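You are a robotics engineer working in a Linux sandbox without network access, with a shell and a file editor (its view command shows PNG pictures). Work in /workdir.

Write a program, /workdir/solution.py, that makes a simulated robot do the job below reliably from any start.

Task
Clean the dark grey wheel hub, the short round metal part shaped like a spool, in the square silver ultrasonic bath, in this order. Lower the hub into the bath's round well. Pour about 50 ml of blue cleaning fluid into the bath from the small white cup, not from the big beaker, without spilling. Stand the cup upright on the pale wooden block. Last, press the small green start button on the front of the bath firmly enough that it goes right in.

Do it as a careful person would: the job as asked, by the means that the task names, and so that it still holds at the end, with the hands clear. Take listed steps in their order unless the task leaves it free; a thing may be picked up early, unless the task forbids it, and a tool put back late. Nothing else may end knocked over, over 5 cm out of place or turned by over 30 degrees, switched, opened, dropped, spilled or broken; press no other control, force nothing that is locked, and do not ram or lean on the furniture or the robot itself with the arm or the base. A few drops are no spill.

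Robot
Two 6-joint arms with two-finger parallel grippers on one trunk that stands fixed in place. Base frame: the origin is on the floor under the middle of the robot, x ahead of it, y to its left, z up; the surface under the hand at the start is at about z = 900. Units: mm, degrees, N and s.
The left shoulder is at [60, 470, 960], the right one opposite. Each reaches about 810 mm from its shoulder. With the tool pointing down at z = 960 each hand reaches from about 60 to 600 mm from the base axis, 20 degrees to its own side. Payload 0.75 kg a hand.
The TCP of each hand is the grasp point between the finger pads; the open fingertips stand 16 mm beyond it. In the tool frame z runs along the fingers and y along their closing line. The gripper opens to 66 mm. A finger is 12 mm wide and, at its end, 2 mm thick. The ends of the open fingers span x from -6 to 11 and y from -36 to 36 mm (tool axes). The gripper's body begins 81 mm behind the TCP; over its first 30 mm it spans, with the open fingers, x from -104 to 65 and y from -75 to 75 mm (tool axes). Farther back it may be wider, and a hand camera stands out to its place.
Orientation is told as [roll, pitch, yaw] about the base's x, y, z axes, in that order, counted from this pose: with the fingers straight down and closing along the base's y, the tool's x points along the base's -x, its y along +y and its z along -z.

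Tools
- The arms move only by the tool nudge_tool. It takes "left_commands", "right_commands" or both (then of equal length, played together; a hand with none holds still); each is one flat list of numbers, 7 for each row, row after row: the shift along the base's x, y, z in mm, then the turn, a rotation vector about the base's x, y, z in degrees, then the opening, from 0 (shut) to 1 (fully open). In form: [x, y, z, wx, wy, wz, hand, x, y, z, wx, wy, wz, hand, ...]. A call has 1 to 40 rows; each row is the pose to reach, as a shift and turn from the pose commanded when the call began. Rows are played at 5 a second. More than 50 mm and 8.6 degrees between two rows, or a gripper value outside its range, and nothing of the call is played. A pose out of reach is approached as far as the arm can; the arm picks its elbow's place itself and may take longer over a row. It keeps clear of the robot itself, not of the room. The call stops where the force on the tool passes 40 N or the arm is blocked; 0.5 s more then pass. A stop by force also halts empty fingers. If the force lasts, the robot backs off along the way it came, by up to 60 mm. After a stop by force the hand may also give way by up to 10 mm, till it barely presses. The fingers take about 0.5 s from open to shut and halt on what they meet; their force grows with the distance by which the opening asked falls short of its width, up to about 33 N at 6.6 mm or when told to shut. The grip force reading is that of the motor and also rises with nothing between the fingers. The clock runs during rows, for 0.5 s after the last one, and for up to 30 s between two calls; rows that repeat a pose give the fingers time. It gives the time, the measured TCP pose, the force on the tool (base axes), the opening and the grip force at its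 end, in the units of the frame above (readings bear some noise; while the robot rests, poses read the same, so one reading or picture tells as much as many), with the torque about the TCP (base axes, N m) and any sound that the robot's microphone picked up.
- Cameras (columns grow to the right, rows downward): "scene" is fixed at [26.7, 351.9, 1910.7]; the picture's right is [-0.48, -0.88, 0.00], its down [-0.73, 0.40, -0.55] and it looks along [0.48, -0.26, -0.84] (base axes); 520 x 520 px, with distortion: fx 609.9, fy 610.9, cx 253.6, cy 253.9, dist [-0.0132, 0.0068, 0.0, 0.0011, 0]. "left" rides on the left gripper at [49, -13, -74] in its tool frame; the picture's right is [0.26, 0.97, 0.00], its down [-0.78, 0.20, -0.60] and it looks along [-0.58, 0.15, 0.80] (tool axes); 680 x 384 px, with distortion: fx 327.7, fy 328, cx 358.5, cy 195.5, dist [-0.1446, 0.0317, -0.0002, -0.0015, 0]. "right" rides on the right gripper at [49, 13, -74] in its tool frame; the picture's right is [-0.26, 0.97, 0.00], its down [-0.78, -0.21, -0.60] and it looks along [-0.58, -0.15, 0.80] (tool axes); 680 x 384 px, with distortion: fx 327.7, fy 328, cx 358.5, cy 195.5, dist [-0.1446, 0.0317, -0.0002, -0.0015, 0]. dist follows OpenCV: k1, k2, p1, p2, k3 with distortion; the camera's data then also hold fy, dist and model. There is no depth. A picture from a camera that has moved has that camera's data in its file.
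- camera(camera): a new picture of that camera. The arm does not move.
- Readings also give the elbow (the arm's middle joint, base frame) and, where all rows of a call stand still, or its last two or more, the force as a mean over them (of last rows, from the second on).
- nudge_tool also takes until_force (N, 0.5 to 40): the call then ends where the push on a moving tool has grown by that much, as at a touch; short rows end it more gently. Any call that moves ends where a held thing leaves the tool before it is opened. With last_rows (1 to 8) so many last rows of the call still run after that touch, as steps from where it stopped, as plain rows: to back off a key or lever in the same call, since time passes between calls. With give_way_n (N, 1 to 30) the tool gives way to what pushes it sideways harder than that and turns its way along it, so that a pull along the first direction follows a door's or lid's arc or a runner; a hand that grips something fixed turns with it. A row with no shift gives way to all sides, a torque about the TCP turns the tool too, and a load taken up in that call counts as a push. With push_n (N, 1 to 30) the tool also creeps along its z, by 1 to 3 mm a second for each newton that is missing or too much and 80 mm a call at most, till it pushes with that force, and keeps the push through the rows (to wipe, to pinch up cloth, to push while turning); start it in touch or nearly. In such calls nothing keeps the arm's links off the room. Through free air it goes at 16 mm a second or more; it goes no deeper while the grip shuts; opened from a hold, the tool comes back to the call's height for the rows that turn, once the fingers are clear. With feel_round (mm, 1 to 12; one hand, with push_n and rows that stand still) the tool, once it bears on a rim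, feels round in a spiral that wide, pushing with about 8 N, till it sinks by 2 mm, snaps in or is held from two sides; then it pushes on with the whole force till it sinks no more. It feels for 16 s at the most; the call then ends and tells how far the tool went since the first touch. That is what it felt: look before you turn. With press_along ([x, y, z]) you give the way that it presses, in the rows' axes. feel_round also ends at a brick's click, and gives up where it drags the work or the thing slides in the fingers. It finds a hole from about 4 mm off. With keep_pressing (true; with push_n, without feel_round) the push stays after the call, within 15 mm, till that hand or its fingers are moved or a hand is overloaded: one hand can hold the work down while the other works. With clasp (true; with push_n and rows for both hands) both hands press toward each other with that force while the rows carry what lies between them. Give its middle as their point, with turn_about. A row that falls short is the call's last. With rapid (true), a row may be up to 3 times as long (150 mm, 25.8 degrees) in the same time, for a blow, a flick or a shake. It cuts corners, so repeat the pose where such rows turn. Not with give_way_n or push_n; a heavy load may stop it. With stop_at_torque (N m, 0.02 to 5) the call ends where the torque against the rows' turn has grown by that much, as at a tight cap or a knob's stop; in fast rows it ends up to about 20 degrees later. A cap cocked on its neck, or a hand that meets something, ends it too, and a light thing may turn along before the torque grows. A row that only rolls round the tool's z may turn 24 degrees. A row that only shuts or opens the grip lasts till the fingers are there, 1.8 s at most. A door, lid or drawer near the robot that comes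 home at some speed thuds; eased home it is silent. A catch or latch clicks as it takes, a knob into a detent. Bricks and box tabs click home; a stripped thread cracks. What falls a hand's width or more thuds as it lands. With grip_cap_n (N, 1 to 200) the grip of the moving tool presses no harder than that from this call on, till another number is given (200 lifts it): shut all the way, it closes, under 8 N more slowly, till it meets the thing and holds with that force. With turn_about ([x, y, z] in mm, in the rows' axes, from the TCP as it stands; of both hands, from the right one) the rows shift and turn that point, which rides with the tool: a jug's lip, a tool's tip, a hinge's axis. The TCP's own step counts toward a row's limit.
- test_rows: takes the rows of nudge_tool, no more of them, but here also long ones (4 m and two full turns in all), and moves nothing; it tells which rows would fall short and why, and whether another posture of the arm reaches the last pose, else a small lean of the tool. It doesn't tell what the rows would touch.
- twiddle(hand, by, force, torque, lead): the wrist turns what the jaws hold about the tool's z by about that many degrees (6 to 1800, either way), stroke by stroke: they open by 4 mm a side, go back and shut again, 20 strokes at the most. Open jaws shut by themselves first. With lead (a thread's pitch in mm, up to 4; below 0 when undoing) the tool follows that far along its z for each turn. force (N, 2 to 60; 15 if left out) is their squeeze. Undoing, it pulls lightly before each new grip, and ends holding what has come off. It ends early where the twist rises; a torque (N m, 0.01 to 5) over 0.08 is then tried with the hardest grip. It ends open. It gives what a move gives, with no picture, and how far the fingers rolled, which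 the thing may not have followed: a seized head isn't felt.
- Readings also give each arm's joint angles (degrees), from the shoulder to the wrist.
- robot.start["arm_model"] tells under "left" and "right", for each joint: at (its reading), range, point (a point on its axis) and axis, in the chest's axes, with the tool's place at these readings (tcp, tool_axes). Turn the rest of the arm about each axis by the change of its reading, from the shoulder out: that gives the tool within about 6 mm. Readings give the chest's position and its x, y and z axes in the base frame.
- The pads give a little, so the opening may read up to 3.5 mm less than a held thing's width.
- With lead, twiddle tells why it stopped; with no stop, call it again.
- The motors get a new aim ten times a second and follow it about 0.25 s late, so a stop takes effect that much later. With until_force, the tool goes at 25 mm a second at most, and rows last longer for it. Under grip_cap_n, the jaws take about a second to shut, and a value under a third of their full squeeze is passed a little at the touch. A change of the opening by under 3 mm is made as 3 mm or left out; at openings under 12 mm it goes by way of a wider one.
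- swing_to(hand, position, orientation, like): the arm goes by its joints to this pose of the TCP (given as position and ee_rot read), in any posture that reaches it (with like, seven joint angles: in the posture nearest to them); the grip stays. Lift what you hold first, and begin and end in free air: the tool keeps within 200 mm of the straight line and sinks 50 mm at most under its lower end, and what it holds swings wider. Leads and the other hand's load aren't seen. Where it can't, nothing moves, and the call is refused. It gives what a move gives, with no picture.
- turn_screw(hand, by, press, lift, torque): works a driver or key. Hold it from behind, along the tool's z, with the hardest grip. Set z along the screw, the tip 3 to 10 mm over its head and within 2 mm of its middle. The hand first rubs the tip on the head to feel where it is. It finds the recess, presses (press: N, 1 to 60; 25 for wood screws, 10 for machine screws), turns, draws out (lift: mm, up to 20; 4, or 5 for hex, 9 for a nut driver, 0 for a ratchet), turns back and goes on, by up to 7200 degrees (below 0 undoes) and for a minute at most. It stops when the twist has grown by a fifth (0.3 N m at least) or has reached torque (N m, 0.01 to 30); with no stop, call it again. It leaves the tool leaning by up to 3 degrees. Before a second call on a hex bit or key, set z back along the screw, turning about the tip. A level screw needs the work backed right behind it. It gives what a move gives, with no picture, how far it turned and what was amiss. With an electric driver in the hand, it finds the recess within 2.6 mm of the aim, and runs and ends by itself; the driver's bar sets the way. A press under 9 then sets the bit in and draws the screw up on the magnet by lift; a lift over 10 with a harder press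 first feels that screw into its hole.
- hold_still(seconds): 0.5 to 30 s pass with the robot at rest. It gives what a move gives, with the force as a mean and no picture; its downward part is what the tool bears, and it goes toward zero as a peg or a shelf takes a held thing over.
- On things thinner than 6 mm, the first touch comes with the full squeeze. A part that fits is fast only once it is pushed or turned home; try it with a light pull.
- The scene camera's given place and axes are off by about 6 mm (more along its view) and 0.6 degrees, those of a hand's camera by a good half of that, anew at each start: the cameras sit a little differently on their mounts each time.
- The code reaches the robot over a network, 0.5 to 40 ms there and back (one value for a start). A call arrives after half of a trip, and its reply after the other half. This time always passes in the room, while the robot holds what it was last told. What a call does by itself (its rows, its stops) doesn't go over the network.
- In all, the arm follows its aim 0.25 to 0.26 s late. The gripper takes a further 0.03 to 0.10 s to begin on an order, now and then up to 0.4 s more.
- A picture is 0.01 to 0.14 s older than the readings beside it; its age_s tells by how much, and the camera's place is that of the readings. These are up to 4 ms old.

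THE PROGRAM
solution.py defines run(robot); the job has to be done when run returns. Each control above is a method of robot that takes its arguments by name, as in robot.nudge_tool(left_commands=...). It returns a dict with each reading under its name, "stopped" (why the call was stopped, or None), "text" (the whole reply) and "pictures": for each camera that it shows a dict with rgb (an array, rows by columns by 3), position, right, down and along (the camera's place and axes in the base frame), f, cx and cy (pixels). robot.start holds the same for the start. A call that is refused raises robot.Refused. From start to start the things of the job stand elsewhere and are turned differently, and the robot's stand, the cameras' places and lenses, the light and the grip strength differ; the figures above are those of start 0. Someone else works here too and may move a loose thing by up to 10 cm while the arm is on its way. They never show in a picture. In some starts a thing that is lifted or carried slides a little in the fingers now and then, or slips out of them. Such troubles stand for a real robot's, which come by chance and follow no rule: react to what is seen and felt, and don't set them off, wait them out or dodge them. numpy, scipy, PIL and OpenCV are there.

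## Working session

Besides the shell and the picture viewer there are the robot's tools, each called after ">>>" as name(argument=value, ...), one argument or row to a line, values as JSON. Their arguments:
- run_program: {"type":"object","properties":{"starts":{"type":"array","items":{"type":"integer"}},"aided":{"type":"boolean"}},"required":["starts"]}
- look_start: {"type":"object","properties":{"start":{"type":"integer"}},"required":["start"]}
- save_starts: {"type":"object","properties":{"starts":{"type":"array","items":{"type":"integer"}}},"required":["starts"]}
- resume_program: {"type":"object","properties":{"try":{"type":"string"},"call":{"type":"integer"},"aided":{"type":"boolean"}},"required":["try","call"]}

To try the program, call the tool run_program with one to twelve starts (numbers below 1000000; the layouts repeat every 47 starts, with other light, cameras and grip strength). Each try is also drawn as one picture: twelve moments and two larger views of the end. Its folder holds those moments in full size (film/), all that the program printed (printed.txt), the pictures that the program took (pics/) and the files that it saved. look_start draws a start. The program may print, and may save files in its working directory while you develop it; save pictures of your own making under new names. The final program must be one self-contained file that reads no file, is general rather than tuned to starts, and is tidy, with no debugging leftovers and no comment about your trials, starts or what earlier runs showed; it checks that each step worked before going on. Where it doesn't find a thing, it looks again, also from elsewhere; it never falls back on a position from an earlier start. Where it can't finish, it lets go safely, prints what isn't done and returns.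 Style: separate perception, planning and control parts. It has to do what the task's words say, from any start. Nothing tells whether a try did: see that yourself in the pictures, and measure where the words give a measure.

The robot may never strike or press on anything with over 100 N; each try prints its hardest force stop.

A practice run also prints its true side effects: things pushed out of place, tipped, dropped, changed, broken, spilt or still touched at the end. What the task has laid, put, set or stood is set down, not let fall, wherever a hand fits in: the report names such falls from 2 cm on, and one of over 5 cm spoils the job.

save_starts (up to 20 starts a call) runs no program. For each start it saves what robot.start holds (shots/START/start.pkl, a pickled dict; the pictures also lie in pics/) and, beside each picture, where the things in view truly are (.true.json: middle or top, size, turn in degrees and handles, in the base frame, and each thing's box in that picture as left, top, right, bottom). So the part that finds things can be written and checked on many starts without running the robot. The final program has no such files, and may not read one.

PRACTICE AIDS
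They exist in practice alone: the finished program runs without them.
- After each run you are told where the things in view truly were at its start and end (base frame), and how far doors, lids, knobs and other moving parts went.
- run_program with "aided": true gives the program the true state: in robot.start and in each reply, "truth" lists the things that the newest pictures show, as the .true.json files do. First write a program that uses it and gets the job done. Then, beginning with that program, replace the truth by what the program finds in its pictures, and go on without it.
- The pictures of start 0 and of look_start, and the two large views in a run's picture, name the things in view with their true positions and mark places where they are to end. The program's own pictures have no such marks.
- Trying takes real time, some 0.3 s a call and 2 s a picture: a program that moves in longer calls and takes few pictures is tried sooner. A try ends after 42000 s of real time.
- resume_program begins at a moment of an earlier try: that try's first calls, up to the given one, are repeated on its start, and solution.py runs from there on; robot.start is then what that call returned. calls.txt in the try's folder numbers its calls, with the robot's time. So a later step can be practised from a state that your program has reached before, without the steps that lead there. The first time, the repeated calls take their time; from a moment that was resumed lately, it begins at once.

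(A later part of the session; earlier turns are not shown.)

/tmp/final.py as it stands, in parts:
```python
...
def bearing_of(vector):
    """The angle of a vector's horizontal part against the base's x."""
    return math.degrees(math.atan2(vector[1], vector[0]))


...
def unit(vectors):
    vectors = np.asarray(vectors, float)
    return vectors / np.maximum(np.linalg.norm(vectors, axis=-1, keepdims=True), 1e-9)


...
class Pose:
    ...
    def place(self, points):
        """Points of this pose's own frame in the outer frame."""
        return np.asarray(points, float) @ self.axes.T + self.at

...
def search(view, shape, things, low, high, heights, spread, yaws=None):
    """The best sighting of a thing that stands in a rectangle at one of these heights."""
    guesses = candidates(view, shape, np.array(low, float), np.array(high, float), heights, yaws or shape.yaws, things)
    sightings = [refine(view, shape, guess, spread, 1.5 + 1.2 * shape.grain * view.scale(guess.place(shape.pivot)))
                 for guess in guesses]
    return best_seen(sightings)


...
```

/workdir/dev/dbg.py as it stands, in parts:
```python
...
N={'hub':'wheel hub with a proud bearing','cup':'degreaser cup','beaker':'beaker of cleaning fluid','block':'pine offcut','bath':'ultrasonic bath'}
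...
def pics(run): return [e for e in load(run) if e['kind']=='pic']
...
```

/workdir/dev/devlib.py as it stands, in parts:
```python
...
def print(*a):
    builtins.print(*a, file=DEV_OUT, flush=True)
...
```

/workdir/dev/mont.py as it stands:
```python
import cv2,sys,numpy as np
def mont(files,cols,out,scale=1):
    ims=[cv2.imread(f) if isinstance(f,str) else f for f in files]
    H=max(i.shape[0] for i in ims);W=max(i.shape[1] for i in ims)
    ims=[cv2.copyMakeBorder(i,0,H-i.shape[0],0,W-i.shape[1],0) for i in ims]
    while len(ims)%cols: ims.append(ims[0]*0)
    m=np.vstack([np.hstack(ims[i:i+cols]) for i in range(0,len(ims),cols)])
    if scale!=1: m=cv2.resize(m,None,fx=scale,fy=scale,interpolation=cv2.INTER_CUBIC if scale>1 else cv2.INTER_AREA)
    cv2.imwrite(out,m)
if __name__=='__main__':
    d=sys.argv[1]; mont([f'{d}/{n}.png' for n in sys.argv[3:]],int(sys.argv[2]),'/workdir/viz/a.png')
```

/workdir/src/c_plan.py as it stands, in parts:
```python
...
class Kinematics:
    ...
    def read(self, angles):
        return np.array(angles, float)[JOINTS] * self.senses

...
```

>>> run_program(
  starts=[40,41,42,43,44,45,46],
  aided=false,
)

```text
start 40: the program ran to its end; ended at 114 s after 81 calls; force stops 0; side effects: none; picture: runs/032_start40/film.png
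truly, at the start (base frame, mm): wheel hub with a proud bearing middle [284.0, 78.0, 922.0], turned 73.0 degrees; ultrasonic bath middle [652.0, 142.0, 970.0], turned -113.0 degrees; degreaser cup middle [425.0, 110.0, 935.0], turned 46.0 degrees; pine offcut middle [404.0, -149.0, 917.0], turned -166.0 degrees; ultrasonic bath start button middle [529.0, 124.0, 935.0], slid to -0.0 (shut 0.0, open 4.0); red charger clip middle [438.0, 510.0, 946.0], turned 90.0 degrees; red charger lead middle [401.0, 465.0, 908.0]; tarnished brass strip middle [279.0, -565.0, 906.0], turned 90.0 degrees; black charger clip middle [438.0, 590.0, 946.0], turned 90.0 degrees; rusty steel bar middle [338.0, -350.0, 906.0], turned -90.0 degrees; beaker of cleaning fluid middle [418.0, 280.0, 965.0], turned 90.0 degrees; black charger lead middle [401.0, 635.0, 908.0]; car charger dial middle [597.0, 508.0, 975.0], turned to 0.0 degrees (shut 0.0, open 140.0); bench polisher switch middle [565.0, -350.0, 934.0], turned to -14.0 degrees (shut -14.0, open 14.0); oily rag middle [320.0, 194.0, 902.0], its own corners [[375.0, 167.0, 901.0], [373.0, 167.0, 903.0], [265.0, 169.0, 903.0], [266.0, 169.0, 901.0]], 72% lying open; wire wheel and mop middle [638.0, -350.0, 1030.0], turned to 0.0 degrees (shut 0.0, open 360.0)
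truly, at the end (base frame, mm): wheel hub with a proud bearing middle [634.0, 122.0, 996.0], turned 101.0 degrees; ultrasonic bath middle [656.0, 140.0, 970.0], turned -112.0 degrees; degreaser cup middle [406.0, -150.0, 969.0], turned 22.0 degrees; pine offcut middle [404.0, -149.0, 917.0], turned -166.0 degrees; ultrasonic bath start button middle [533.0, 119.0, 935.0], slid to -0.0 (shut 0.0, open 4.0); beaker of cleaning fluid middle [418.0, 280.0, 965.0], turned 90.0 degrees; hub bearing middle [634.0, 122.0, 1024.0], slid to 0.0 (shut 0.0, open 9.0); oily rag middle [320.0, 194.0, 902.0], its own corners [[375.0, 167.0, 901.0], [373.0, 167.0, 903.0], [265.0, 169.0, 903.0], [266.0, 169.0, 901.0]], 72% lying open; rusty steel bar middle [338.0, -350.0, 906.0], turned -90.0 degrees; tarnished brass strip middle [279.0, -565.0, 906.0], turned 90.0 degrees; red charger lead middle [401.0, 465.0, 908.0]; bench polisher switch middle [565.0, -350.0, 934.0], turned to -14.0 degrees (shut -14.0, open 14.0); wire wheel and mop middle [638.0, -350.0, 1030.0], turned to 0.0 degrees (shut 0.0, open 360.0); ultrasonic bath cord middle [817.0, 65.0, 938.0]; ultrasonic bath plug middle [837.0, 50.0, 1080.0], turned -90.0 degrees; car charger dial middle [597.0, 508.0, 975.0], turned to 0.0 degrees (shut 0.0, open 140.0)
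truly, parts that move: ultrasonic bath start button slides from 0 (shut) to 4 (open) mm: -0 at the start, -0 to 4 on the way, -0 at the end; car charger dial turns from 0 (shut) to 140 (open) degrees: 0 at the start, 0 to 0 on the way, 0 at the end; bench polisher switch turns from -14 (shut) to 14 (open) degrees: -14 at the start, -14 to -14 on the way, -14 at the end; wire wheel and mop turns from 0 (shut) to 360 (open) degrees: 0 at the start, 0 to 0 on the way, 0 at the end; hub bearing slides from 0 (shut) to 9 (open) mm: 0 at the start, 0 to 0 on the way, 0 at the end; bell strips drawer slides from 0 (shut) to 115 (open) mm: 0 at the start, 0 to 0 on the way, 0 at the end; earth strips drawer slides from 0 (shut) to 115 (open) mm: 0 at the start, 0 to 0 on the way, 0 at the end; earth relays drawer slides from 0 (shut) to 115 (open) mm: 0 at the start, 0 to 0 on the way, 0 at the end
Done: hub in the well, 49 ml poured, cup on the block, start button pressed.

start 41: the program ran to its end; ended at 119 s after 83 calls; force stops 0; side effects: none; picture: runs/032_start41/film.png
truly, at the start (base frame, mm): wheel hub with a proud bearing middle [328.0, 148.0, 922.0], turned -125.0 degrees; ultrasonic bath middle [674.0, 199.0, 970.0], turned -80.0 degrees; degreaser cup middle [494.0, 127.0, 935.0], turned -71.0 degrees; pine offcut middle [375.0, -6.0, 917.0], turned 156.0 degrees; ultrasonic bath start button middle [580.0, 116.0, 935.0], slid to -0.0 (shut 0.0, open 4.0); tarnished brass strip middle [329.0, -415.0, 906.0], turned 90.0 degrees; beaker of cleaning fluid middle [468.0, 430.0, 965.0], turned 90.0 degrees; oily rag middle [370.0, 344.0, 902.0], its own corners [[425.0, 317.0, 901.0], [423.0, 317.0, 903.0], [315.0, 319.0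, 903.0], [316.0, 319.0, 901.0]], 72% lying open; greasy sprocket middle [360.0, -650.0, 901.0], turned 90.0 degrees; red charger lead middle [451.0, 615.0, 908.0]; red charger clip middle [488.0, 660.0, 946.0], turned 90.0 degrees; rusty steel bar middle [388.0, -200.0, 906.0], turned -90.0 degrees; hub bearing middle [328.0, 148.0, 950.0], slid to 0.0 (shut 0.0, open 9.0); black charger lead middle [451.0, 785.0, 908.0]; drill chuck middle [568.0, -800.0, 1243.0], turned to 0.0 degrees (shut 0.0, open 360.0); car charger dial middle [647.0, 658.0, 975.0], turned to 0.0 degrees (shut 0.0, open 140.0)
truly, at the end (base frame, mm): wheel hub with a proud bearing middle [691.0, 228.0, 996.0], turned -87.0 degrees; ultrasonic bath middle [674.0, 199.0, 970.0], turned -80.0 degrees; degreaser cup middle [374.0, -7.0, 969.0], turned -88.0 degrees; pine offcut middle [375.0, -6.0, 917.0], turned 156.0 degrees; ultrasonic bath start button middle [581.0, 116.0, 935.0], slid to -0.0 (shut 0.0, open 4.0); hub bearing middle [691.0, 228.0, 1024.0], slid to 0.0 (shut 0.0, open 9.0); tarnished brass strip middle [329.0, -415.0, 906.0], turned 90.0 degrees; oily rag middle [370.0, 344.0, 902.0], its own corners [[425.0, 317.0, 901.0], [423.0, 317.0, 903.0], [315.0, 319.0, 903.0], [316.0, 319.0, 901.0]], 72% lying open; rusty steel bar middle [388.0, -200.0, 906.0], turned -90.0 degrees; bench polisher switch middle [615.0, -200.0, 934.0], turned to -14.0 degrees (shut -14.0, open 14.0); beaker of cleaning fluid middle [468.0, 430.0, 965.0], turned 90.0 degrees; ultrasonic bath cord middle [851.0, 211.0, 938.0]; wire wheel and mop middle [688.0, -200.0, 1030.0], turned to 0.0 degrees (shut 0.0, open 360.0); greasy sprocket middle [360.0, -650.0, 901.0], turned 90.0 degrees; ultrasonic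 bath plug middle [887.0, 200.0, 1080.0], turned -90.0 degrees
truly, parts that move: ultrasonic bath start button slides from 0 (shut) to 4 (open) mm: -0 at the start, -0 to 4 on the way, -0 at the end; hub bearing slides from 0 (shut) to 9 (open) mm: 0 at the start, 0 to 0 on the way, 0 at the end; drill chuck turns from 0 (shut) to 360 (open) degrees: 0 at the start, 0 to 0 on the way, 0 at the end; car charger dial turns from 0 (shut) to 140 (open) degrees: 0 at the start, 0 to 0 on the way, 0 at the end; earth strips drawer slides from 0 (shut) to 115 (open) mm: 0 at the start, 0 to 0 on the way, 0 at the end; speaker strips drawer slides from 0 (shut) to 115 (open) mm: 0 at the start, 0 to 0 on the way, 0 at the end; speaker relays drawer slides from 0 (shut) to 115 (open) mm: 0 at the start, 0 to 0 on the way, 0 at the end; bench polisher switch turns from -14 (shut) to 14 (open) degrees: -14 at the start, -14 to -14 on the way, -14 at the end
Done: hub in the well, 52 ml poured, cup on the block, start button pressed.

start 42: the program ran to its end; ended at 119 s after 90 calls; force stops 0; side effects: none; picture: runs/032_start42/film.png
truly, at the start (base frame, mm): wheel hub with a proud bearing middle [283.0, -77.0, 922.0], turned 112.0 degrees; ultrasonic bath middle [608.0, 91.0, 970.0], turned -93.0 degrees; degreaser cup middle [416.0, 12.0, 935.0], turned 161.0 degrees; pine offcut middle [266.0, -227.0, 917.0], turned 102.0 degrees; ultrasonic bath start button middle [499.0, 31.0, 935.0], slid to -0.0 (shut 0.0, open 4.0); black charger clip middle [438.0, 490.0, 946.0], turned 90.0 degrees; rusty steel bar middle [338.0, -450.0, 906.0], turned -90.0 degrees; red charger clip middle [438.0, 410.0, 946.0], turned 90.0 degrees;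 black charger lead middle [401.0, 535.0, 908.0]; red charger lead middle [401.0, 365.0, 908.0]; tarnished brass strip middle [279.0, -665.0, 906.0], turned 90.0 degrees; bench polisher switch middle [565.0, -450.0, 934.0], turned to -14.0 degrees (shut -14.0, open 14.0); car charger dial middle [597.0, 408.0, 975.0], turned to 0.0 degrees (shut 0.0, open 140.0); wire wheel and mop middle [638.0, -450.0, 1030.0], turned to 0.0 degrees (shut 0.0, open 360.0); beaker of cleaning fluid middle [418.0, 180.0, 965.0], turned 90.0 degrees; car battery charger middle [678.0, 450.0, 983.0], turned -90.0 degrees
truly, at the end (base frame, mm): wheel hub with a proud bearing middle [585.0, 58.0, 996.0], turned 142.0 degrees; ultrasonic bath middle [608.0, 91.0, 970.0], turned -93.0 degrees; degreaser cup middle [261.0, -210.0, 969.0], turned 114.0 degrees; pine offcut middle [266.0, -227.0, 917.0], turned 102.0 degrees; ultrasonic bath start button middle [499.0, 31.0, 935.0], slid to -0.0 (shut 0.0, open 4.0); beaker of cleaning fluid middle [418.0, 180.0, 965.0], turned 90.0 degrees; oily rag middle [320.0, 94.0, 902.0], its own corners [[375.0, 67.0, 901.0], [373.0, 67.0, 903.0], [265.0, 69.0, 903.0], [266.0, 69.0, 901.0]], 72% lying open; hub bearing middle [585.0, 58.0, 1024.0], slid to 0.0 (shut 0.0, open 9.0); rusty steel bar middle [338.0, -450.0, 906.0], turned -90.0 degrees; red charger lead middle [401.0, 365.0, 908.0]; bench polisher switch middle [565.0, -450.0, 934.0], turned to -14.0 degrees (shut -14.0, open 14.0); wire wheel and mop middle [638.0, -450.0, 1030.0], turned to 0.0 degrees (shut 0.0, open 360.0); ultrasonic bath cord middle [791.0, 18.0, 942.0]; red charger clip middle [438.0, 410.0, 946.0], turned 90.0 degrees; car charger dial middle [597.0, 408.0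, 975.0], turned to 0.0 degrees (shut 0.0, open 140.0); ultrasonic bath plug middle [837.0, -50.0, 1080.0], turned -90.0 degrees
truly, parts that move: ultrasonic bath start button slides from 0 (shut) to 4 (open) mm: -0 at the start, -0 to 3.8 on the way, -0 at the end; bench polisher switch turns from -14 (shut) to 14 (open) degrees: -14 at the start, -14 to -14 on the way, -14 at the end; car charger dial turns from 0 (shut) to 140 (open) degrees: 0 at the start, 0 to 0 on the way, 0 at the end; wire wheel and mop turns from 0 (shut) to 360 (open) degrees: 0 at the start, 0 to 0 on the way, 0 at the end; hub bearing slides from 0 (shut) to 9 (open) mm: 0 at the start, 0 to 0 on the way, 0 at the end; bell strips drawer slides from 0 (shut) to 115 (open) mm: 0 at the start, 0 to 0 on the way, 0 at the end; earth strips drawer slides from 0 (shut) to 115 (open) mm: 0 at the start, 0 to 0 on the way, 0 at the end; trailer strips drawer slides from 0 (shut) to 115 (open) mm: 0 at the start, 0 to 0 on the way, 0 at the end
Done: hub in the well, 48 ml poured, cup on the block, start button pressed.

start 43: the program ran to its end; ended at 100 s after 76 calls; force stops 0; side effects: none; picture: runs/032_start43/film.png
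truly, at the start (base frame, mm): wheel hub with a proud bearing middle [277.0, 239.0, 922.0], turned -166.0 degrees; ultrasonic bath middle [605.0, 235.0, 970.0], turned -81.0 degrees; degreaser cup middle [422.0, 182.0, 935.0], turned 110.0 degrees; pine offcut middle [286.0, 101.0, 917.0], turned -116.0 degrees; ultrasonic bath start button middle [510.0, 153.0, 935.0], slid to -0.0 (shut 0.0, open 4.0); beaker of cleaning fluid middle [418.0, 430.0, 965.0], turned 90.0 degrees; tarnished brass strip middle [279.0, -415.0, 906.0], turned 90.0 degrees; oily rag middle [320.0, 344.0, 902.0], its own corners [[375.0, 317.0, 901.0], [373.0, 317.0, 903.0], [265.0, 319.0, 903.0], [266.0, 319.0, 901.0]], 72% lying open; red charger lead middle [401.0, 615.0, 908.0]; greasy sprocket middle [310.0, -650.0, 901.0], turned 90.0 degrees; hub bearing middle [277.0, 239.0, 950.0], slid to 0.0 (shut 0.0, open 9.0); rusty steel bar middle [338.0, -200.0, 906.0], turned -90.0 degrees; car charger dial middle [597.0, 658.0, 975.0], turned to 0.0 degrees (shut 0.0, open 140.0); drill chuck middle [518.0, -800.0, 1243.0], turned to 0.0 degrees (shut 0.0, open 360.0); black charger lead middle [401.0, 785.0, 908.0]; drill quill middle [518.0, -800.0, 1319.0], slid to -0.0 (shut 0.0, open 60.0)
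truly, at the end (base frame, mm): wheel hub with a proud bearing middle [620.0, 269.0, 996.0], turned -120.0 degrees; ultrasonic bath middle [605.0, 235.0, 970.0], turned -81.0 degrees; degreaser cup middle [286.0, 100.0, 969.0], turned 92.0 degrees; pine offcut middle [286.0, 101.0, 917.0], turned -116.0 degrees; ultrasonic bath start button middle [510.0, 153.0, 935.0], slid to -0.0 (shut 0.0, open 4.0); hub bearing middle [620.0, 269.0, 1024.0], slid to 0.0 (shut 0.0, open 9.0); oily rag middle [320.0, 344.0, 902.0], its own corners [[375.0, 317.0, 901.0], [373.0, 317.0, 903.0], [265.0, 319.0, 903.0], [266.0, 319.0, 901.0]], 72% lying open; tarnished brass strip middle [279.0, -415.0, 906.0], turned 90.0 degrees; beaker of cleaning fluid middle [418.0, 430.0, 965.0], turned 90.0 degrees; rusty steel bar middle [338.0, -200.0, 906.0], turned -90.0 degrees; ultrasonic bath cord middle [790.0, 229.0, 938.0]; bench polisher switch middle [565.0, -200.0, 934.0], turned to -14.0 degrees (shut -14.0, open 14.0); greasy sprocket middle [310.0, -650.0, 901.0], turned 90.0 degrees; wire wheel and mop middle [638.0, -200.0, 1030.0], turned to 0.0 degrees (shut 0.0, open 360.0); ultrasonic bath plug middle [837.0, 200.0, 1080.0], turned -90.0 degrees
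truly, parts that move: ultrasonic bath start button slides from 0 (shut) to 4 (open) mm: -0 at the start, -0 to 3.8 on the way, -0 at the end; hub bearing slides from 0 (shut) to 9 (open) mm: 0 at the start, 0 to 0 on the way, 0 at the end; car charger dial turns from 0 (shut) to 140 (open) degrees: 0 at the start, 0 to 0 on the way, 0 at the end; drill chuck turns from 0 (shut) to 360 (open) degrees: 0 at the start, 0 to 0 on the way, 0 at the end; drill quill slides from 0 (shut) to 60 (open) mm: -0 at the start, -0 to -0 on the way, -0 at the end; pillar drill on button slides from 0 (shut) to 4 (open) mm: -0 at the start, -0 to -0 on the way, -0 at the end; earth strips drawer slides from 0 (shut) to 115 (open) mm: 0 at the start, 0 to 0 on the way, 0 at the end; bell strips drawer slides from 0 (shut) to 115 (open) mm: 0 at the start, 0 to 0 on the way, 0 at the end
Done: hub in the well, 54 ml poured, cup on the block, start button pressed.

start 44: the program ran to its end; ended at 166 s after 108 calls; force stops 0; side effects: hub shell was dropped, not set down; picture: runs/032_start44/film.png
truly, at the start (base frame, mm): wheel hub with a proud bearing middle [287.0, 126.0, 922.0], turned -178.0 degrees; ultrasonic bath middle [682.0, 230.0, 970.0], turned -107.0 degrees; degreaser cup middle [415.0, 132.0, 935.0], turned -37.0 degrees; pine offcut middle [330.0, -85.0, 917.0], turned -9.0 degrees; ultrasonic bath start button middle [561.0, 198.0, 935.0], slid to -0.0 (shut 0.0, open 4.0); beaker of cleaning fluid middle [418.0, 380.0, 965.0], turned 90.0 degrees; tarnished brass strip middle [279.0, -465.0, 906.0], turned 90.0 degrees; red charger lead middle [401.0, 565.0, 908.0]; red charger clip middle [438.0, 610.0, 946.0], turned 90.0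 degrees; oily rag middle [320.0, 294.0, 902.0], its own corners [[375.0, 267.0, 901.0], [373.0, 267.0, 903.0], [265.0, 269.0, 903.0], [266.0, 269.0, 901.0]], 72% lying open; black charger clip middle [438.0, 690.0, 946.0], turned 90.0 degrees; rusty steel bar middle [338.0, -250.0, 906.0], turned -90.0 degrees; greasy sprocket middle [310.0, -700.0, 901.0], turned 90.0 degrees; car charger dial middle [597.0, 608.0, 975.0], turned to 0.0 degrees (shut 0.0, open 140.0); black charger lead middle [401.0, 735.0, 908.0]; hub bearing middle [287.0, 126.0, 950.0], slid to 0.0 (shut 0.0, open 9.0)
truly, at the end (base frame, mm): wheel hub with a proud bearing middle [725.0, 194.0, 1007.0], turned -132.0 degrees; ultrasonic bath middle [684.0, 229.0, 970.0], turned -106.0 degrees; degreaser cup middle [330.0, -89.0, 969.0], turned -66.0 degrees; pine offcut middle [330.0, -85.0, 917.0], turned -9.0 degrees; ultrasonic bath start button middle [565.0, 195.0, 935.0], slid to -0.0 (shut 0.0, open 4.0); beaker of cleaning fluid middle [418.0, 380.0, 965.0], turned 90.0 degrees; hub bearing middle [706.0, 212.0, 1006.0], slid to 0.0 (shut 0.0, open 9.0); oily rag middle [320.0, 294.0, 902.0], its own corners [[375.0, 267.0, 901.0], [373.0, 267.0, 903.0], [265.0, 269.0, 903.0], [266.0, 269.0, 901.0]], 72% lying open; tarnished brass strip middle [279.0, -465.0, 906.0], turned 90.0 degrees; rusty steel bar middle [338.0, -250.0, 906.0], turned -90.0 degrees; ultrasonic bath cord middle [821.0, 176.0, 938.0]; ultrasonic bath plug middle [837.0, 150.0, 1080.0], turned -90.0 degrees; bench polisher switch middle [565.0, -250.0, 934.0], turned to -14.0 degrees (shut -14.0, open 14.0); red charger lead middle [401.0, 565.0, 908.0]; wire wheel and mop middle [638.0, -250.0, 1030.0], turned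 to 0.0 degrees (shut 0.0, open 360.0); car charger dial middle [597.0, 608.0, 975.0], turned to 0.0 degrees (shut 0.0, open 140.0)
truly, parts that move: ultrasonic bath start button slides from 0 (shut) to 4 (open) mm: -0 at the start, -0 to 4 on the way, -0 at the end; car charger dial turns from 0 (shut) to 140 (open) degrees: 0 at the start, 0 to 0 on the way, 0 at the end; hub bearing slides from 0 (shut) to 9 (open) mm: 0 at the start, 0 to 0 on the way, 0 at the end; bench polisher switch turns from -14 (shut) to 14 (open) degrees: -14 at the start, -14 to -14 on the way, -14 at the end; wire wheel and mop turns from 0 (shut) to 360 (open) degrees: 0 at the start, 0 to 0 on the way, 0 at the end; bell strips drawer slides from 0 (shut) to 115 (open) mm: 0 at the start, 0 to 0 on the way, 0 at the end; earth strips drawer slides from 0 (shut) to 115 (open) mm: 0 at the start, 0 to 0 on the way, 0 at the end; earth relays drawer slides from 0 (shut) to 115 (open) mm: 0 at the start, 0 to 0 on the way, 0 at the end
Setback: stopped in row 21 (left hand): the held thing left the tool; the commanded pose is now the measured one
Setback: the hub is nowhere to be seen
Done: hub in the well, 48 ml poured, cup on the block, start button pressed.

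start 45: the program ran to its end; ended at 128 s after 88 calls; force stops 0; side effects: none; picture: runs/032_start45/film.png
truly, at the start (base frame, mm): wheel hub with a proud bearing middle [279.0, 203.0, 922.0], turned 53.0 degrees; ultrasonic bath middle [669.0, 134.0, 970.0], turned -108.0 degrees; degreaser cup middle [432.0, 154.0, 935.0], turned 13.0 degrees; pine offcut middle [350.0, -30.0, 917.0], turned 22.0 degrees; ultrasonic bath start button middle [548.0, 105.0, 935.0], slid to -0.0 (shut 0.0, open 4.0); beaker of cleaning fluid middle [418.0, 380.0, 965.0], turned 90.0 degrees; tarnished brass strip middle [279.0, -465.0, 906.0], turned 90.0 degrees; red charger lead middle [401.0, 565.0, 908.0]; red charger clip middle [438.0, 610.0, 946.0], turned 90.0 degrees; oily rag middle [320.0, 294.0, 902.0], its own corners [[375.0, 267.0, 901.0], [373.0, 267.0, 903.0], [265.0, 269.0, 903.0], [266.0, 269.0, 901.0]], 72% lying open; rusty steel bar middle [338.0, -250.0, 906.0], turned -90.0 degrees; hub bearing middle [279.0, 203.0, 950.0], slid to 0.0 (shut 0.0, open 9.0); greasy sprocket middle [310.0, -700.0, 901.0], turned 90.0 degrees; car charger dial middle [597.0, 608.0, 975.0], turned to 0.0 degrees (shut 0.0, open 140.0); black charger lead middle [401.0, 735.0, 908.0]; bench polisher switch middle [565.0, -250.0, 934.0], turned to -14.0 degrees (shut -14.0, open 14.0)
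truly, at the end (base frame, mm): wheel hub with a proud bearing middle [644.0, 117.0, 996.0], turned 82.0 degrees; ultrasonic bath middle [672.0, 133.0, 970.0], turned -107.0 degrees; degreaser cup middle [350.0, -31.0, 969.0], turned -15.0 degrees; pine offcut middle [350.0, -30.0, 917.0], turned 22.0 degrees; ultrasonic bath start button middle [551.0, 102.0, 935.0], slid to -0.0 (shut 0.0, open 4.0); hub bearing middle [644.0, 117.0, 1024.0], slid to 0.0 (shut 0.0, open 9.0); oily rag middle [320.0, 294.0, 902.0], its own corners [[375.0, 267.0, 901.0], [373.0, 267.0, 903.0], [265.0, 269.0, 903.0], [266.0, 269.0, 901.0]], 72% lying open; beaker of cleaning fluid middle [418.0, 380.0, 965.0], turned 90.0 degrees; rusty steel bar middle [338.0, -250.0, 906.0], turned -90.0 degrees; tarnished brass strip middle [279.0, -465.0, 906.0], turned 90.0 degrees; ultrasonic bath cord middle [822.0, 119.0, 944.0]; ultrasonic bath plug middle [837.0, 150.0, 1080.0], turned -90.0 degrees; bench polisher switch middle [565.0, -250.0, 934.0], turned to -14.0 degrees (shut -14.0, open 14.0); wire wheel and mop middle [638.0, -250.0, 1030.0], turned to 0.0 degrees (shut 0.0, open 360.0); speaker strip middle [763.0, 109.0, 1315.0], turned -97.0 degrees
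truly, parts that move: ultrasonic bath start button slides from 0 (shut) to 4 (open) mm: -0 at the start, -0 to 4 on the way, -0 at the end; hub bearing slides from 0 (shut) to 9 (open) mm: 0 at the start, 0 to 0 on the way, 0 at the end; car charger dial turns from 0 (shut) to 140 (open) degrees: 0 at the start, 0 to 0 on the way, 0 at the end; bench polisher switch turns from -14 (shut) to 14 (open) degrees: -14 at the start, -14 to -14 on the way, -14 at the end; wire wheel and mop turns from 0 (shut) to 360 (open) degrees: 0 at the start, 0 to 0 on the way, 0 at the end; earth strips drawer slides from 0 (shut) to 115 (open) mm: 0 at the start, 0 to 0 on the way, 0 at the end; speaker strips drawer slides from 0 (shut) to 115 (open) mm: 0 at the start, 0 to 0 on the way, 0 at the end; speaker relays drawer slides from 0 (shut) to 115 (open) mm: 0 at the start, 0 to 0 on the way, 0 at the end
Done: hub in the well, 48 ml poured, cup on the block, start button pressed.

start 46: the program ran to its end; ended at 33 s after 28 calls; force stops 0; side effects: none; picture: runs/032_start46/film.png
truly, at the start (base frame, mm): wheel hub with a proud bearing middle [266.0, -3.0, 922.0], turned 79.0 degrees; ultrasonic bath middle [612.0, -110.0, 970.0], turned -110.0 degrees; degreaser cup middle [409.0, 2.0, 935.0], turned -55.0 degrees; pine offcut middle [418.0, -153.0, 917.0], turned -86.0 degrees; ultrasonic bath start button middle [490.0, -135.0, 935.0], slid to -0.0 (shut 0.0, open 4.0); black charger clip middle [438.0, 490.0, 946.0], turned 90.0 degrees; rusty steel bar middle [338.0, -450.0, 906.0], turned -90.0 degrees; red charger clip middle [438.0, 410.0, 946.0], turned 90.0 degrees; black charger lead middle [401.0, 535.0, 908.0]; red charger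 lead middle [401.0, 365.0, 908.0]; tarnished brass strip middle [279.0, -665.0, 906.0], turned 90.0 degrees; bench polisher switch middle [565.0, -450.0, 934.0], turned to -14.0 degrees (shut -14.0, open 14.0); car charger dial middle [597.0, 408.0, 975.0], turned to 0.0 degrees (shut 0.0, open 140.0); wire wheel and mop middle [638.0, -450.0, 1030.0], turned to 0.0 degrees (shut 0.0, open 360.0); beaker of cleaning fluid middle [418.0, 180.0, 965.0], turned 90.0 degrees; car battery charger middle [678.0, 450.0, 983.0], turned -90.0 degrees
truly, at the end (base frame, mm): wheel hub with a proud bearing middle [266.0, -3.0, 922.0], turned 79.0 degrees; ultrasonic bath middle [612.0, -110.0, 970.0], turned -110.0 degrees; degreaser cup middle [409.0, 2.0, 935.0], turned -55.0 degrees; pine offcut middle [418.0, -153.0, 917.0], turned -86.0 degrees; ultrasonic bath start button middle [490.0, -135.0, 935.0], slid to -0.0 (shut 0.0, open 4.0); beaker of cleaning fluid middle [418.0, 180.0, 965.0], turned 90.0 degrees; hub bearing middle [266.0, -3.0, 950.0], slid to 0.0 (shut 0.0, open 9.0); oily rag middle [320.0, 94.0, 902.0], its own corners [[375.0, 67.0, 901.0], [373.0, 67.0, 903.0], [265.0, 69.0, 903.0], [266.0, 69.0, 901.0]], 72% lying open; rusty steel bar middle [338.0, -450.0, 906.0], turned -90.0 degrees; wire wheel and mop middle [638.0, -450.0, 1030.0], turned to 0.0 degrees (shut 0.0, open 360.0); earth strips drawer middle [767.0, 12.0, 1323.0], slid to 0.0 (shut 0.0, open 115.0); red charger lead middle [401.0, 365.0, 908.0]; ultrasonic bath plug middle [837.0, -50.0, 1080.0], turned -90.0 degrees; bell strips drawer middle [767.0, 128.0, 1323.0], slid to 0.0 (shut 0.0, open 115.0); ultrasonic bath cord middle [789.0, -107.0, 946.0]; speaker strips drawer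 middle [767.0, -102.0, 1323.0], slid to 0.0 (shut 0.0, open 115.0)
truly, parts that move: ultrasonic bath start button slides from 0 (shut) to 4 (open) mm: -0 at the start, -0 to -0 on the way, -0 at the end; bench polisher switch turns from -14 (shut) to 14 (open) degrees: -14 at the start, -14 to -14 on the way, -14 at the end; car charger dial turns from 0 (shut) to 140 (open) degrees: 0 at the start, 0 to 0 on the way, 0 at the end; wire wheel and mop turns from 0 (shut) to 360 (open) degrees: 0 at the start, 0 to 0 on the way, 0 at the end; hub bearing slides from 0 (shut) to 9 (open) mm: 0 at the start, 0 to 0 on the way, 0 at the end; earth strips drawer slides from 0 (shut) to 115 (open) mm: 0 at the start, 0 to 0 on the way, 0 at the end; bell strips drawer slides from 0 (shut) to 115 (open) mm: 0 at the start, 0 to 0 on the way, 0 at the end; speaker strips drawer slides from 0 (shut) to 115 (open) mm: 0 at the start, 0 to 0 on the way, 0 at the end
Setback: there is no way to reach into the well
Setback: there is no way to reach into the well
Setback: there is no way to reach into the well
Setback: there is no way to reach into the well
Setback: there is no way to reach into the well
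Not done: lower the hub into the well; pour the fluid; stand the cup on the block; press the start button
```

```bash
cd /workdir && cat > dev/hubgrips.py <<'E'
import re,glob,sys,numpy as np
for run in sys.argv[1:]:
  for f in sorted(glob.glob('/workdir/runs/%03d_*/out.txt'%int(run))):
    L=open(f).read().splitlines(); o=''; ev=False; last=None
    for a,b in zip(L,L[1:]):
        if re.match(r'width [23]',b): o+=' |F%.0f'%float(b.split()[2]); last=None
        if 'hub held' in a and 'grip' in b:
            m=re.search(r'\[(.*?)\] tilt (\S+) width (\S+) t (\S+)',b); z=float(m[1].split()[2])
            if last is None: o+=' T%.0f w%s z%.1f'%(float(m[2]),m[3],z)
            elif abs(z-last)>1: o+=' SLID%.1f'%(z-last)
            else: o+='.'
            last=z
        if b.startswith('SETBACK') and 'left the tool' in b: o+=' OUT'
    print(f.split('/')[-2].replace('_start','.'),o,end=' ;  ')
E
python3 dev/hubgrips.py 21 22 23 24 25 27 28 30 31; echo; ls runs/032_start44/pics | grep png | tr '\n' ' '; sed -n 28,42p runs/032_start44/calls.txt | tr '\n' ';'
```

```text
021.10  |F33 T26 w31.0 z63.7.. ;  021.11  |F33 T40 w29.2 z63.7.. ;  021.12  |F33 T35 w29.2 z64.0 SLID5.4. ;  021.13  |F33 T35 w31.1 z65.1.. ;  021.4  |F33 T31 w30.8 z63.5 OUT ;  021.6  |F33 T41 w29.1 z63.7.. ;  021.8  |F23 T26 w31.3 z63.6... ;  021.9  |F22 T31 w31.0 z63.9.. ;  022.14  |F33 T26 w29.2 z63.9... ;  022.15  |F33 T36 w31.2 z63.4. |F33 T36 w31.2 z63.4... ;  022.16  |F24 T31 w30.6 z63.9... ;  022.17  |F29 T36 w31.2 z63.6... ;  022.22  |F25 T30 w29.3 z63.9.. ;  022.4  |F33 T31 w30.8 z63.6. SLID4.3. ;  022.6  |F33 T36 w31.4 z63.8... ;  022.9  |F22 OUT |F22 T30 w30.7 z64.1... ;  023.0  |F33 T41 w31.2 z63.6 SLID1.1.. ;  023.15  |F33 T41 w30.8 z63.2... ;  023.2  |F31 T35 w30.9 z64.0... ;  023.22  |F25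 T31 w29.3 z63.8... ;  023.26  |F32 T41 w29.1 z63.6... ;  023.34  |F25 T40 w29.4 z63.5.. ;  023.6  |F33 T40 w31.0 z63.7... ;  023.7  |F33 T31 w29.2 z63.8... ;  024.13  |F33 T36 w31.3 z63.8... ;  024.19  |F19 T40 w29.2 z63.3... ;  024.20  |F33 T30 w31.2 z63.8... ;  024.21  |F32 T36 w30.4 z63.9... ;  024.23  |F33 T36 w31.2 z63.5... ;  024.24  |F30 T41 w31.0 z63.7... ;  024.27  |F21 T41 w31.2 z63.6 OUT |F22 T40 w29.2 z63.8... ;  024.28  |F33 T35 w31.3 z63.6... ;  024.30  |F32 T40 w31.1 z63.5... ;  024.35  |F33 T40 w31.2 z63.5... ;  024.36  |F32 T40 w30.8 z64.0... ;  024.53  |F33 T41 w30.9 z63.4... ;  025.1  |F33 T26 w31.3 z63.7... ;  025.10  |F33 T26 w31.0 z63.8... ;  025.11  |F33 T41 w31.3 z63.5... ;  025.12  |F33 T35 w29.0 z63.9 SLID6.6 OUT ;  025.13  |F33 T36 w31.3 z63.8... ;  025.24  |F30 T36 w29.1 z64.0... ;  025.27  |F21 T36 w31.2 z63.7... ;  025.3  |F33 T41 w31.0 z63.4.. ;  025.4  |F33 T36 w30.4 z63.3... ;  025.5  |F33 T26 w31.3 z63.9.. SLID1.0 ;  025.8  |F23 T26 w30.5 z63.5... ;  025.9  |F22 T35 w31.0 z63.9... ;  027.1  |F33 T26 w31.3 z63.6... ;  027.10  |F33 T26 w31.0 z63.7... ;  027.12  |F33 T36 w29.0 z64.0. SLID6.1. ;  027.14  |F33 T26 w29.0 z64.0... ;  027.16  |F23 T36 w30.6 z63.8. SLID3.6. ;  027.17  |F29 T36 w31.2 z63.4... ;  027.18  |F33 T26 w31.2 z63.7... ;  027.25  |F22 T26 w31.1 z63.5... ;  027.29  |F32 T31 w29.1 z63.8... ;  027.31  |F33 T25 w29.2 z63.9.... ;  027.32  |F29 T35 w29.1 z59.7... ;  027.33  |F26 T26 w31.5 z63.8... ;  028.12  |F34 T36 w29.0 z63.9. |F33 T36 w31.0 z63.6... ;  028.31  |F33 T26 w29.2 z63.8. |F33 T26 w30.9 z63.8... ;  028.37  |F33 T36 w29.1 z63.8. |F33 T36 w30.7 z63.8... ;  028.38  |F33 T36 w30.4 z63.7. |F32 T36 w30.4 z63.5... ;  028.39  |F25 T36 w31.0 z63.7. |F25 T35 w30.8 z63.7. OUT |F25 T36 w31.2 z63.8... ;  028.6  |F33 T36 w31.4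 z63.8. |F33 T36 w31.4 z63.8... ;  030.110  |F24 T36 w29.3 z64.5. SLID5.9 OUT ;  030.147  |F33 T35 w31.3 z63.6... ;  030.31  |F33 T26 w31.3 z63.7... ;  030.32  |F29 T36 w29.1 z60.5... ;  030.37  |F33 T36 w29.1 z63.8... ;  030.38  |F33 T36 w30.0 z63.7... ;  030.39  |F25 T36 w31.1 z63.9... ;  030.74  |F33 T35 w30.9 z63.5... ;  031.50  |F33 T40 w31.2 z63.4.. ;  031.59  |F33 T36 w29.0 z63.4 SLID4.7 |F32 T35 w31.0 z63.5... ;  
000_left.png 000_right.png 000_scene.png 002_scene.png 005_left.png 007_left.png 008_right.png 012_left.png 013_right.png 016_left.png 017_left.png 019_left.png 026_left.png 031_left.png 039_left.png 042_left.png 045_left.png 047_left.png 048_right.png 056_left.png 058_left.png 059_right.png 062_left.png 065_scene.png 067_left.png 070_left.png 072_left.png 076_left.png 078_left.png 081_scene.png 085_left.png 086_right.png 088_left.png 089_right.png 092_left.png 095_left.png 099_left.png 102_left.png 104_left.png 108_left.png 109_left.png 112_left.png 113_right.png 114_right.png 118_left.png 121_left.png 122_right.png 127_right.png 128_left.png 28 34.0 s nudge_tool;29 35.0 s nudge_tool;30 35.9 s nudge_tool;31 36.8 s nudge_tool;32 37.7 s nudge_tool;33 37.7 s camera;34 39.2 s nudge_tool;35 40.5 s nudge_tool;36 40.5 s camera;37 43.2 s nudge_tool;38 43.2 s camera;39 48.2 s nudge_tool;40 48.2 s camera;41 48.3 s camera;42 53.6 s nudge_tool;
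```

```bash
cd /workdir && cat > dev/hubwidth.py <<'E'
exec(open('/workdir/dev/dbg.py').read())
R=[]
for d in sorted(glob.glob('/workdir/runs/02[1-8]*')+glob.glob('/workdir/runs/03[01]*')):
    try: P_=pics(d)
    except Exception: continue
    prev=None
    for e in P_:
        T={t['name']:t for t in e['truth'] or []}.get(N['hub'])
        f=[f for f in e['fits'] if f[0]=='hub']
        if f and T and e['camera']=='left':
            if f[0][5]=='held' and prev is not None:
                tool=Pose(*prev[1]['tool']); yaw=(bearing_of(tool.axes[:,1])-prev[0]); hub=Pose(f[0][1],f[0][2]); t2=Pose(*e['tool'])
                c=t2.place([8.5,0,16])-hub.place([0,0,50]); fw=unit(t2.axes[:,2]*[1,1,0])
                R.append((yaw,e['width'],(T['yaw']-prev[0]+180)%360-180,c@fw))
            prev=None if f[0][5]=='held' else (T['yaw'],e)
R=np.array(R); np.save('/tmp/R.npy',R)
for n in (4,6,8,10,12,14,16,18,20,24): print(n,round(abs(np.mean((R[:,1]-R[:,1].mean())*np.exp(1j*np.radians(n*R[:,0]))))/R[:,1].std(),2),end='; ')
print('corr x',np.corrcoef(R[:,1],R[:,3])[0,1])
im=np.full((300,1200,3),255,np.uint8)
for y,w,dy,x in R:
    Y=int(280-(w-28.8)*90)
    cv2.circle(im,(int(10+y%45*8),Y),3,(0,0,200),-1); cv2.circle(im,(int(420+y%30*12),Y),3,(0,150,0),-1); cv2.circle(im,(int(1000+x*35),Y),3,(200,0,0),-1)
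a=[cv2.imread('/workdir/runs/032_start44/pics/%s_left.png'%k)[:,140:540] for k in('047','056','058')]
a=[cv2.imread(f)[:,140:540] for f in sorted(glob.glob('/workdir/runs/032_start44/pics/0[45]*_left.png'))[:3]]
cv2.imwrite('/workdir/viz/a.png',np.vstack([im,np.hstack(a)]))
E
python3 dev/hubwidth.py
```

```text
4 0.06; 6 0.3; 8 0.62; 10 0.19; 12 0.23; 14 0.1; 16 0.06; 18 0.12; 20 0.15; 24 0.22; corr x -0.056143243140327675
```

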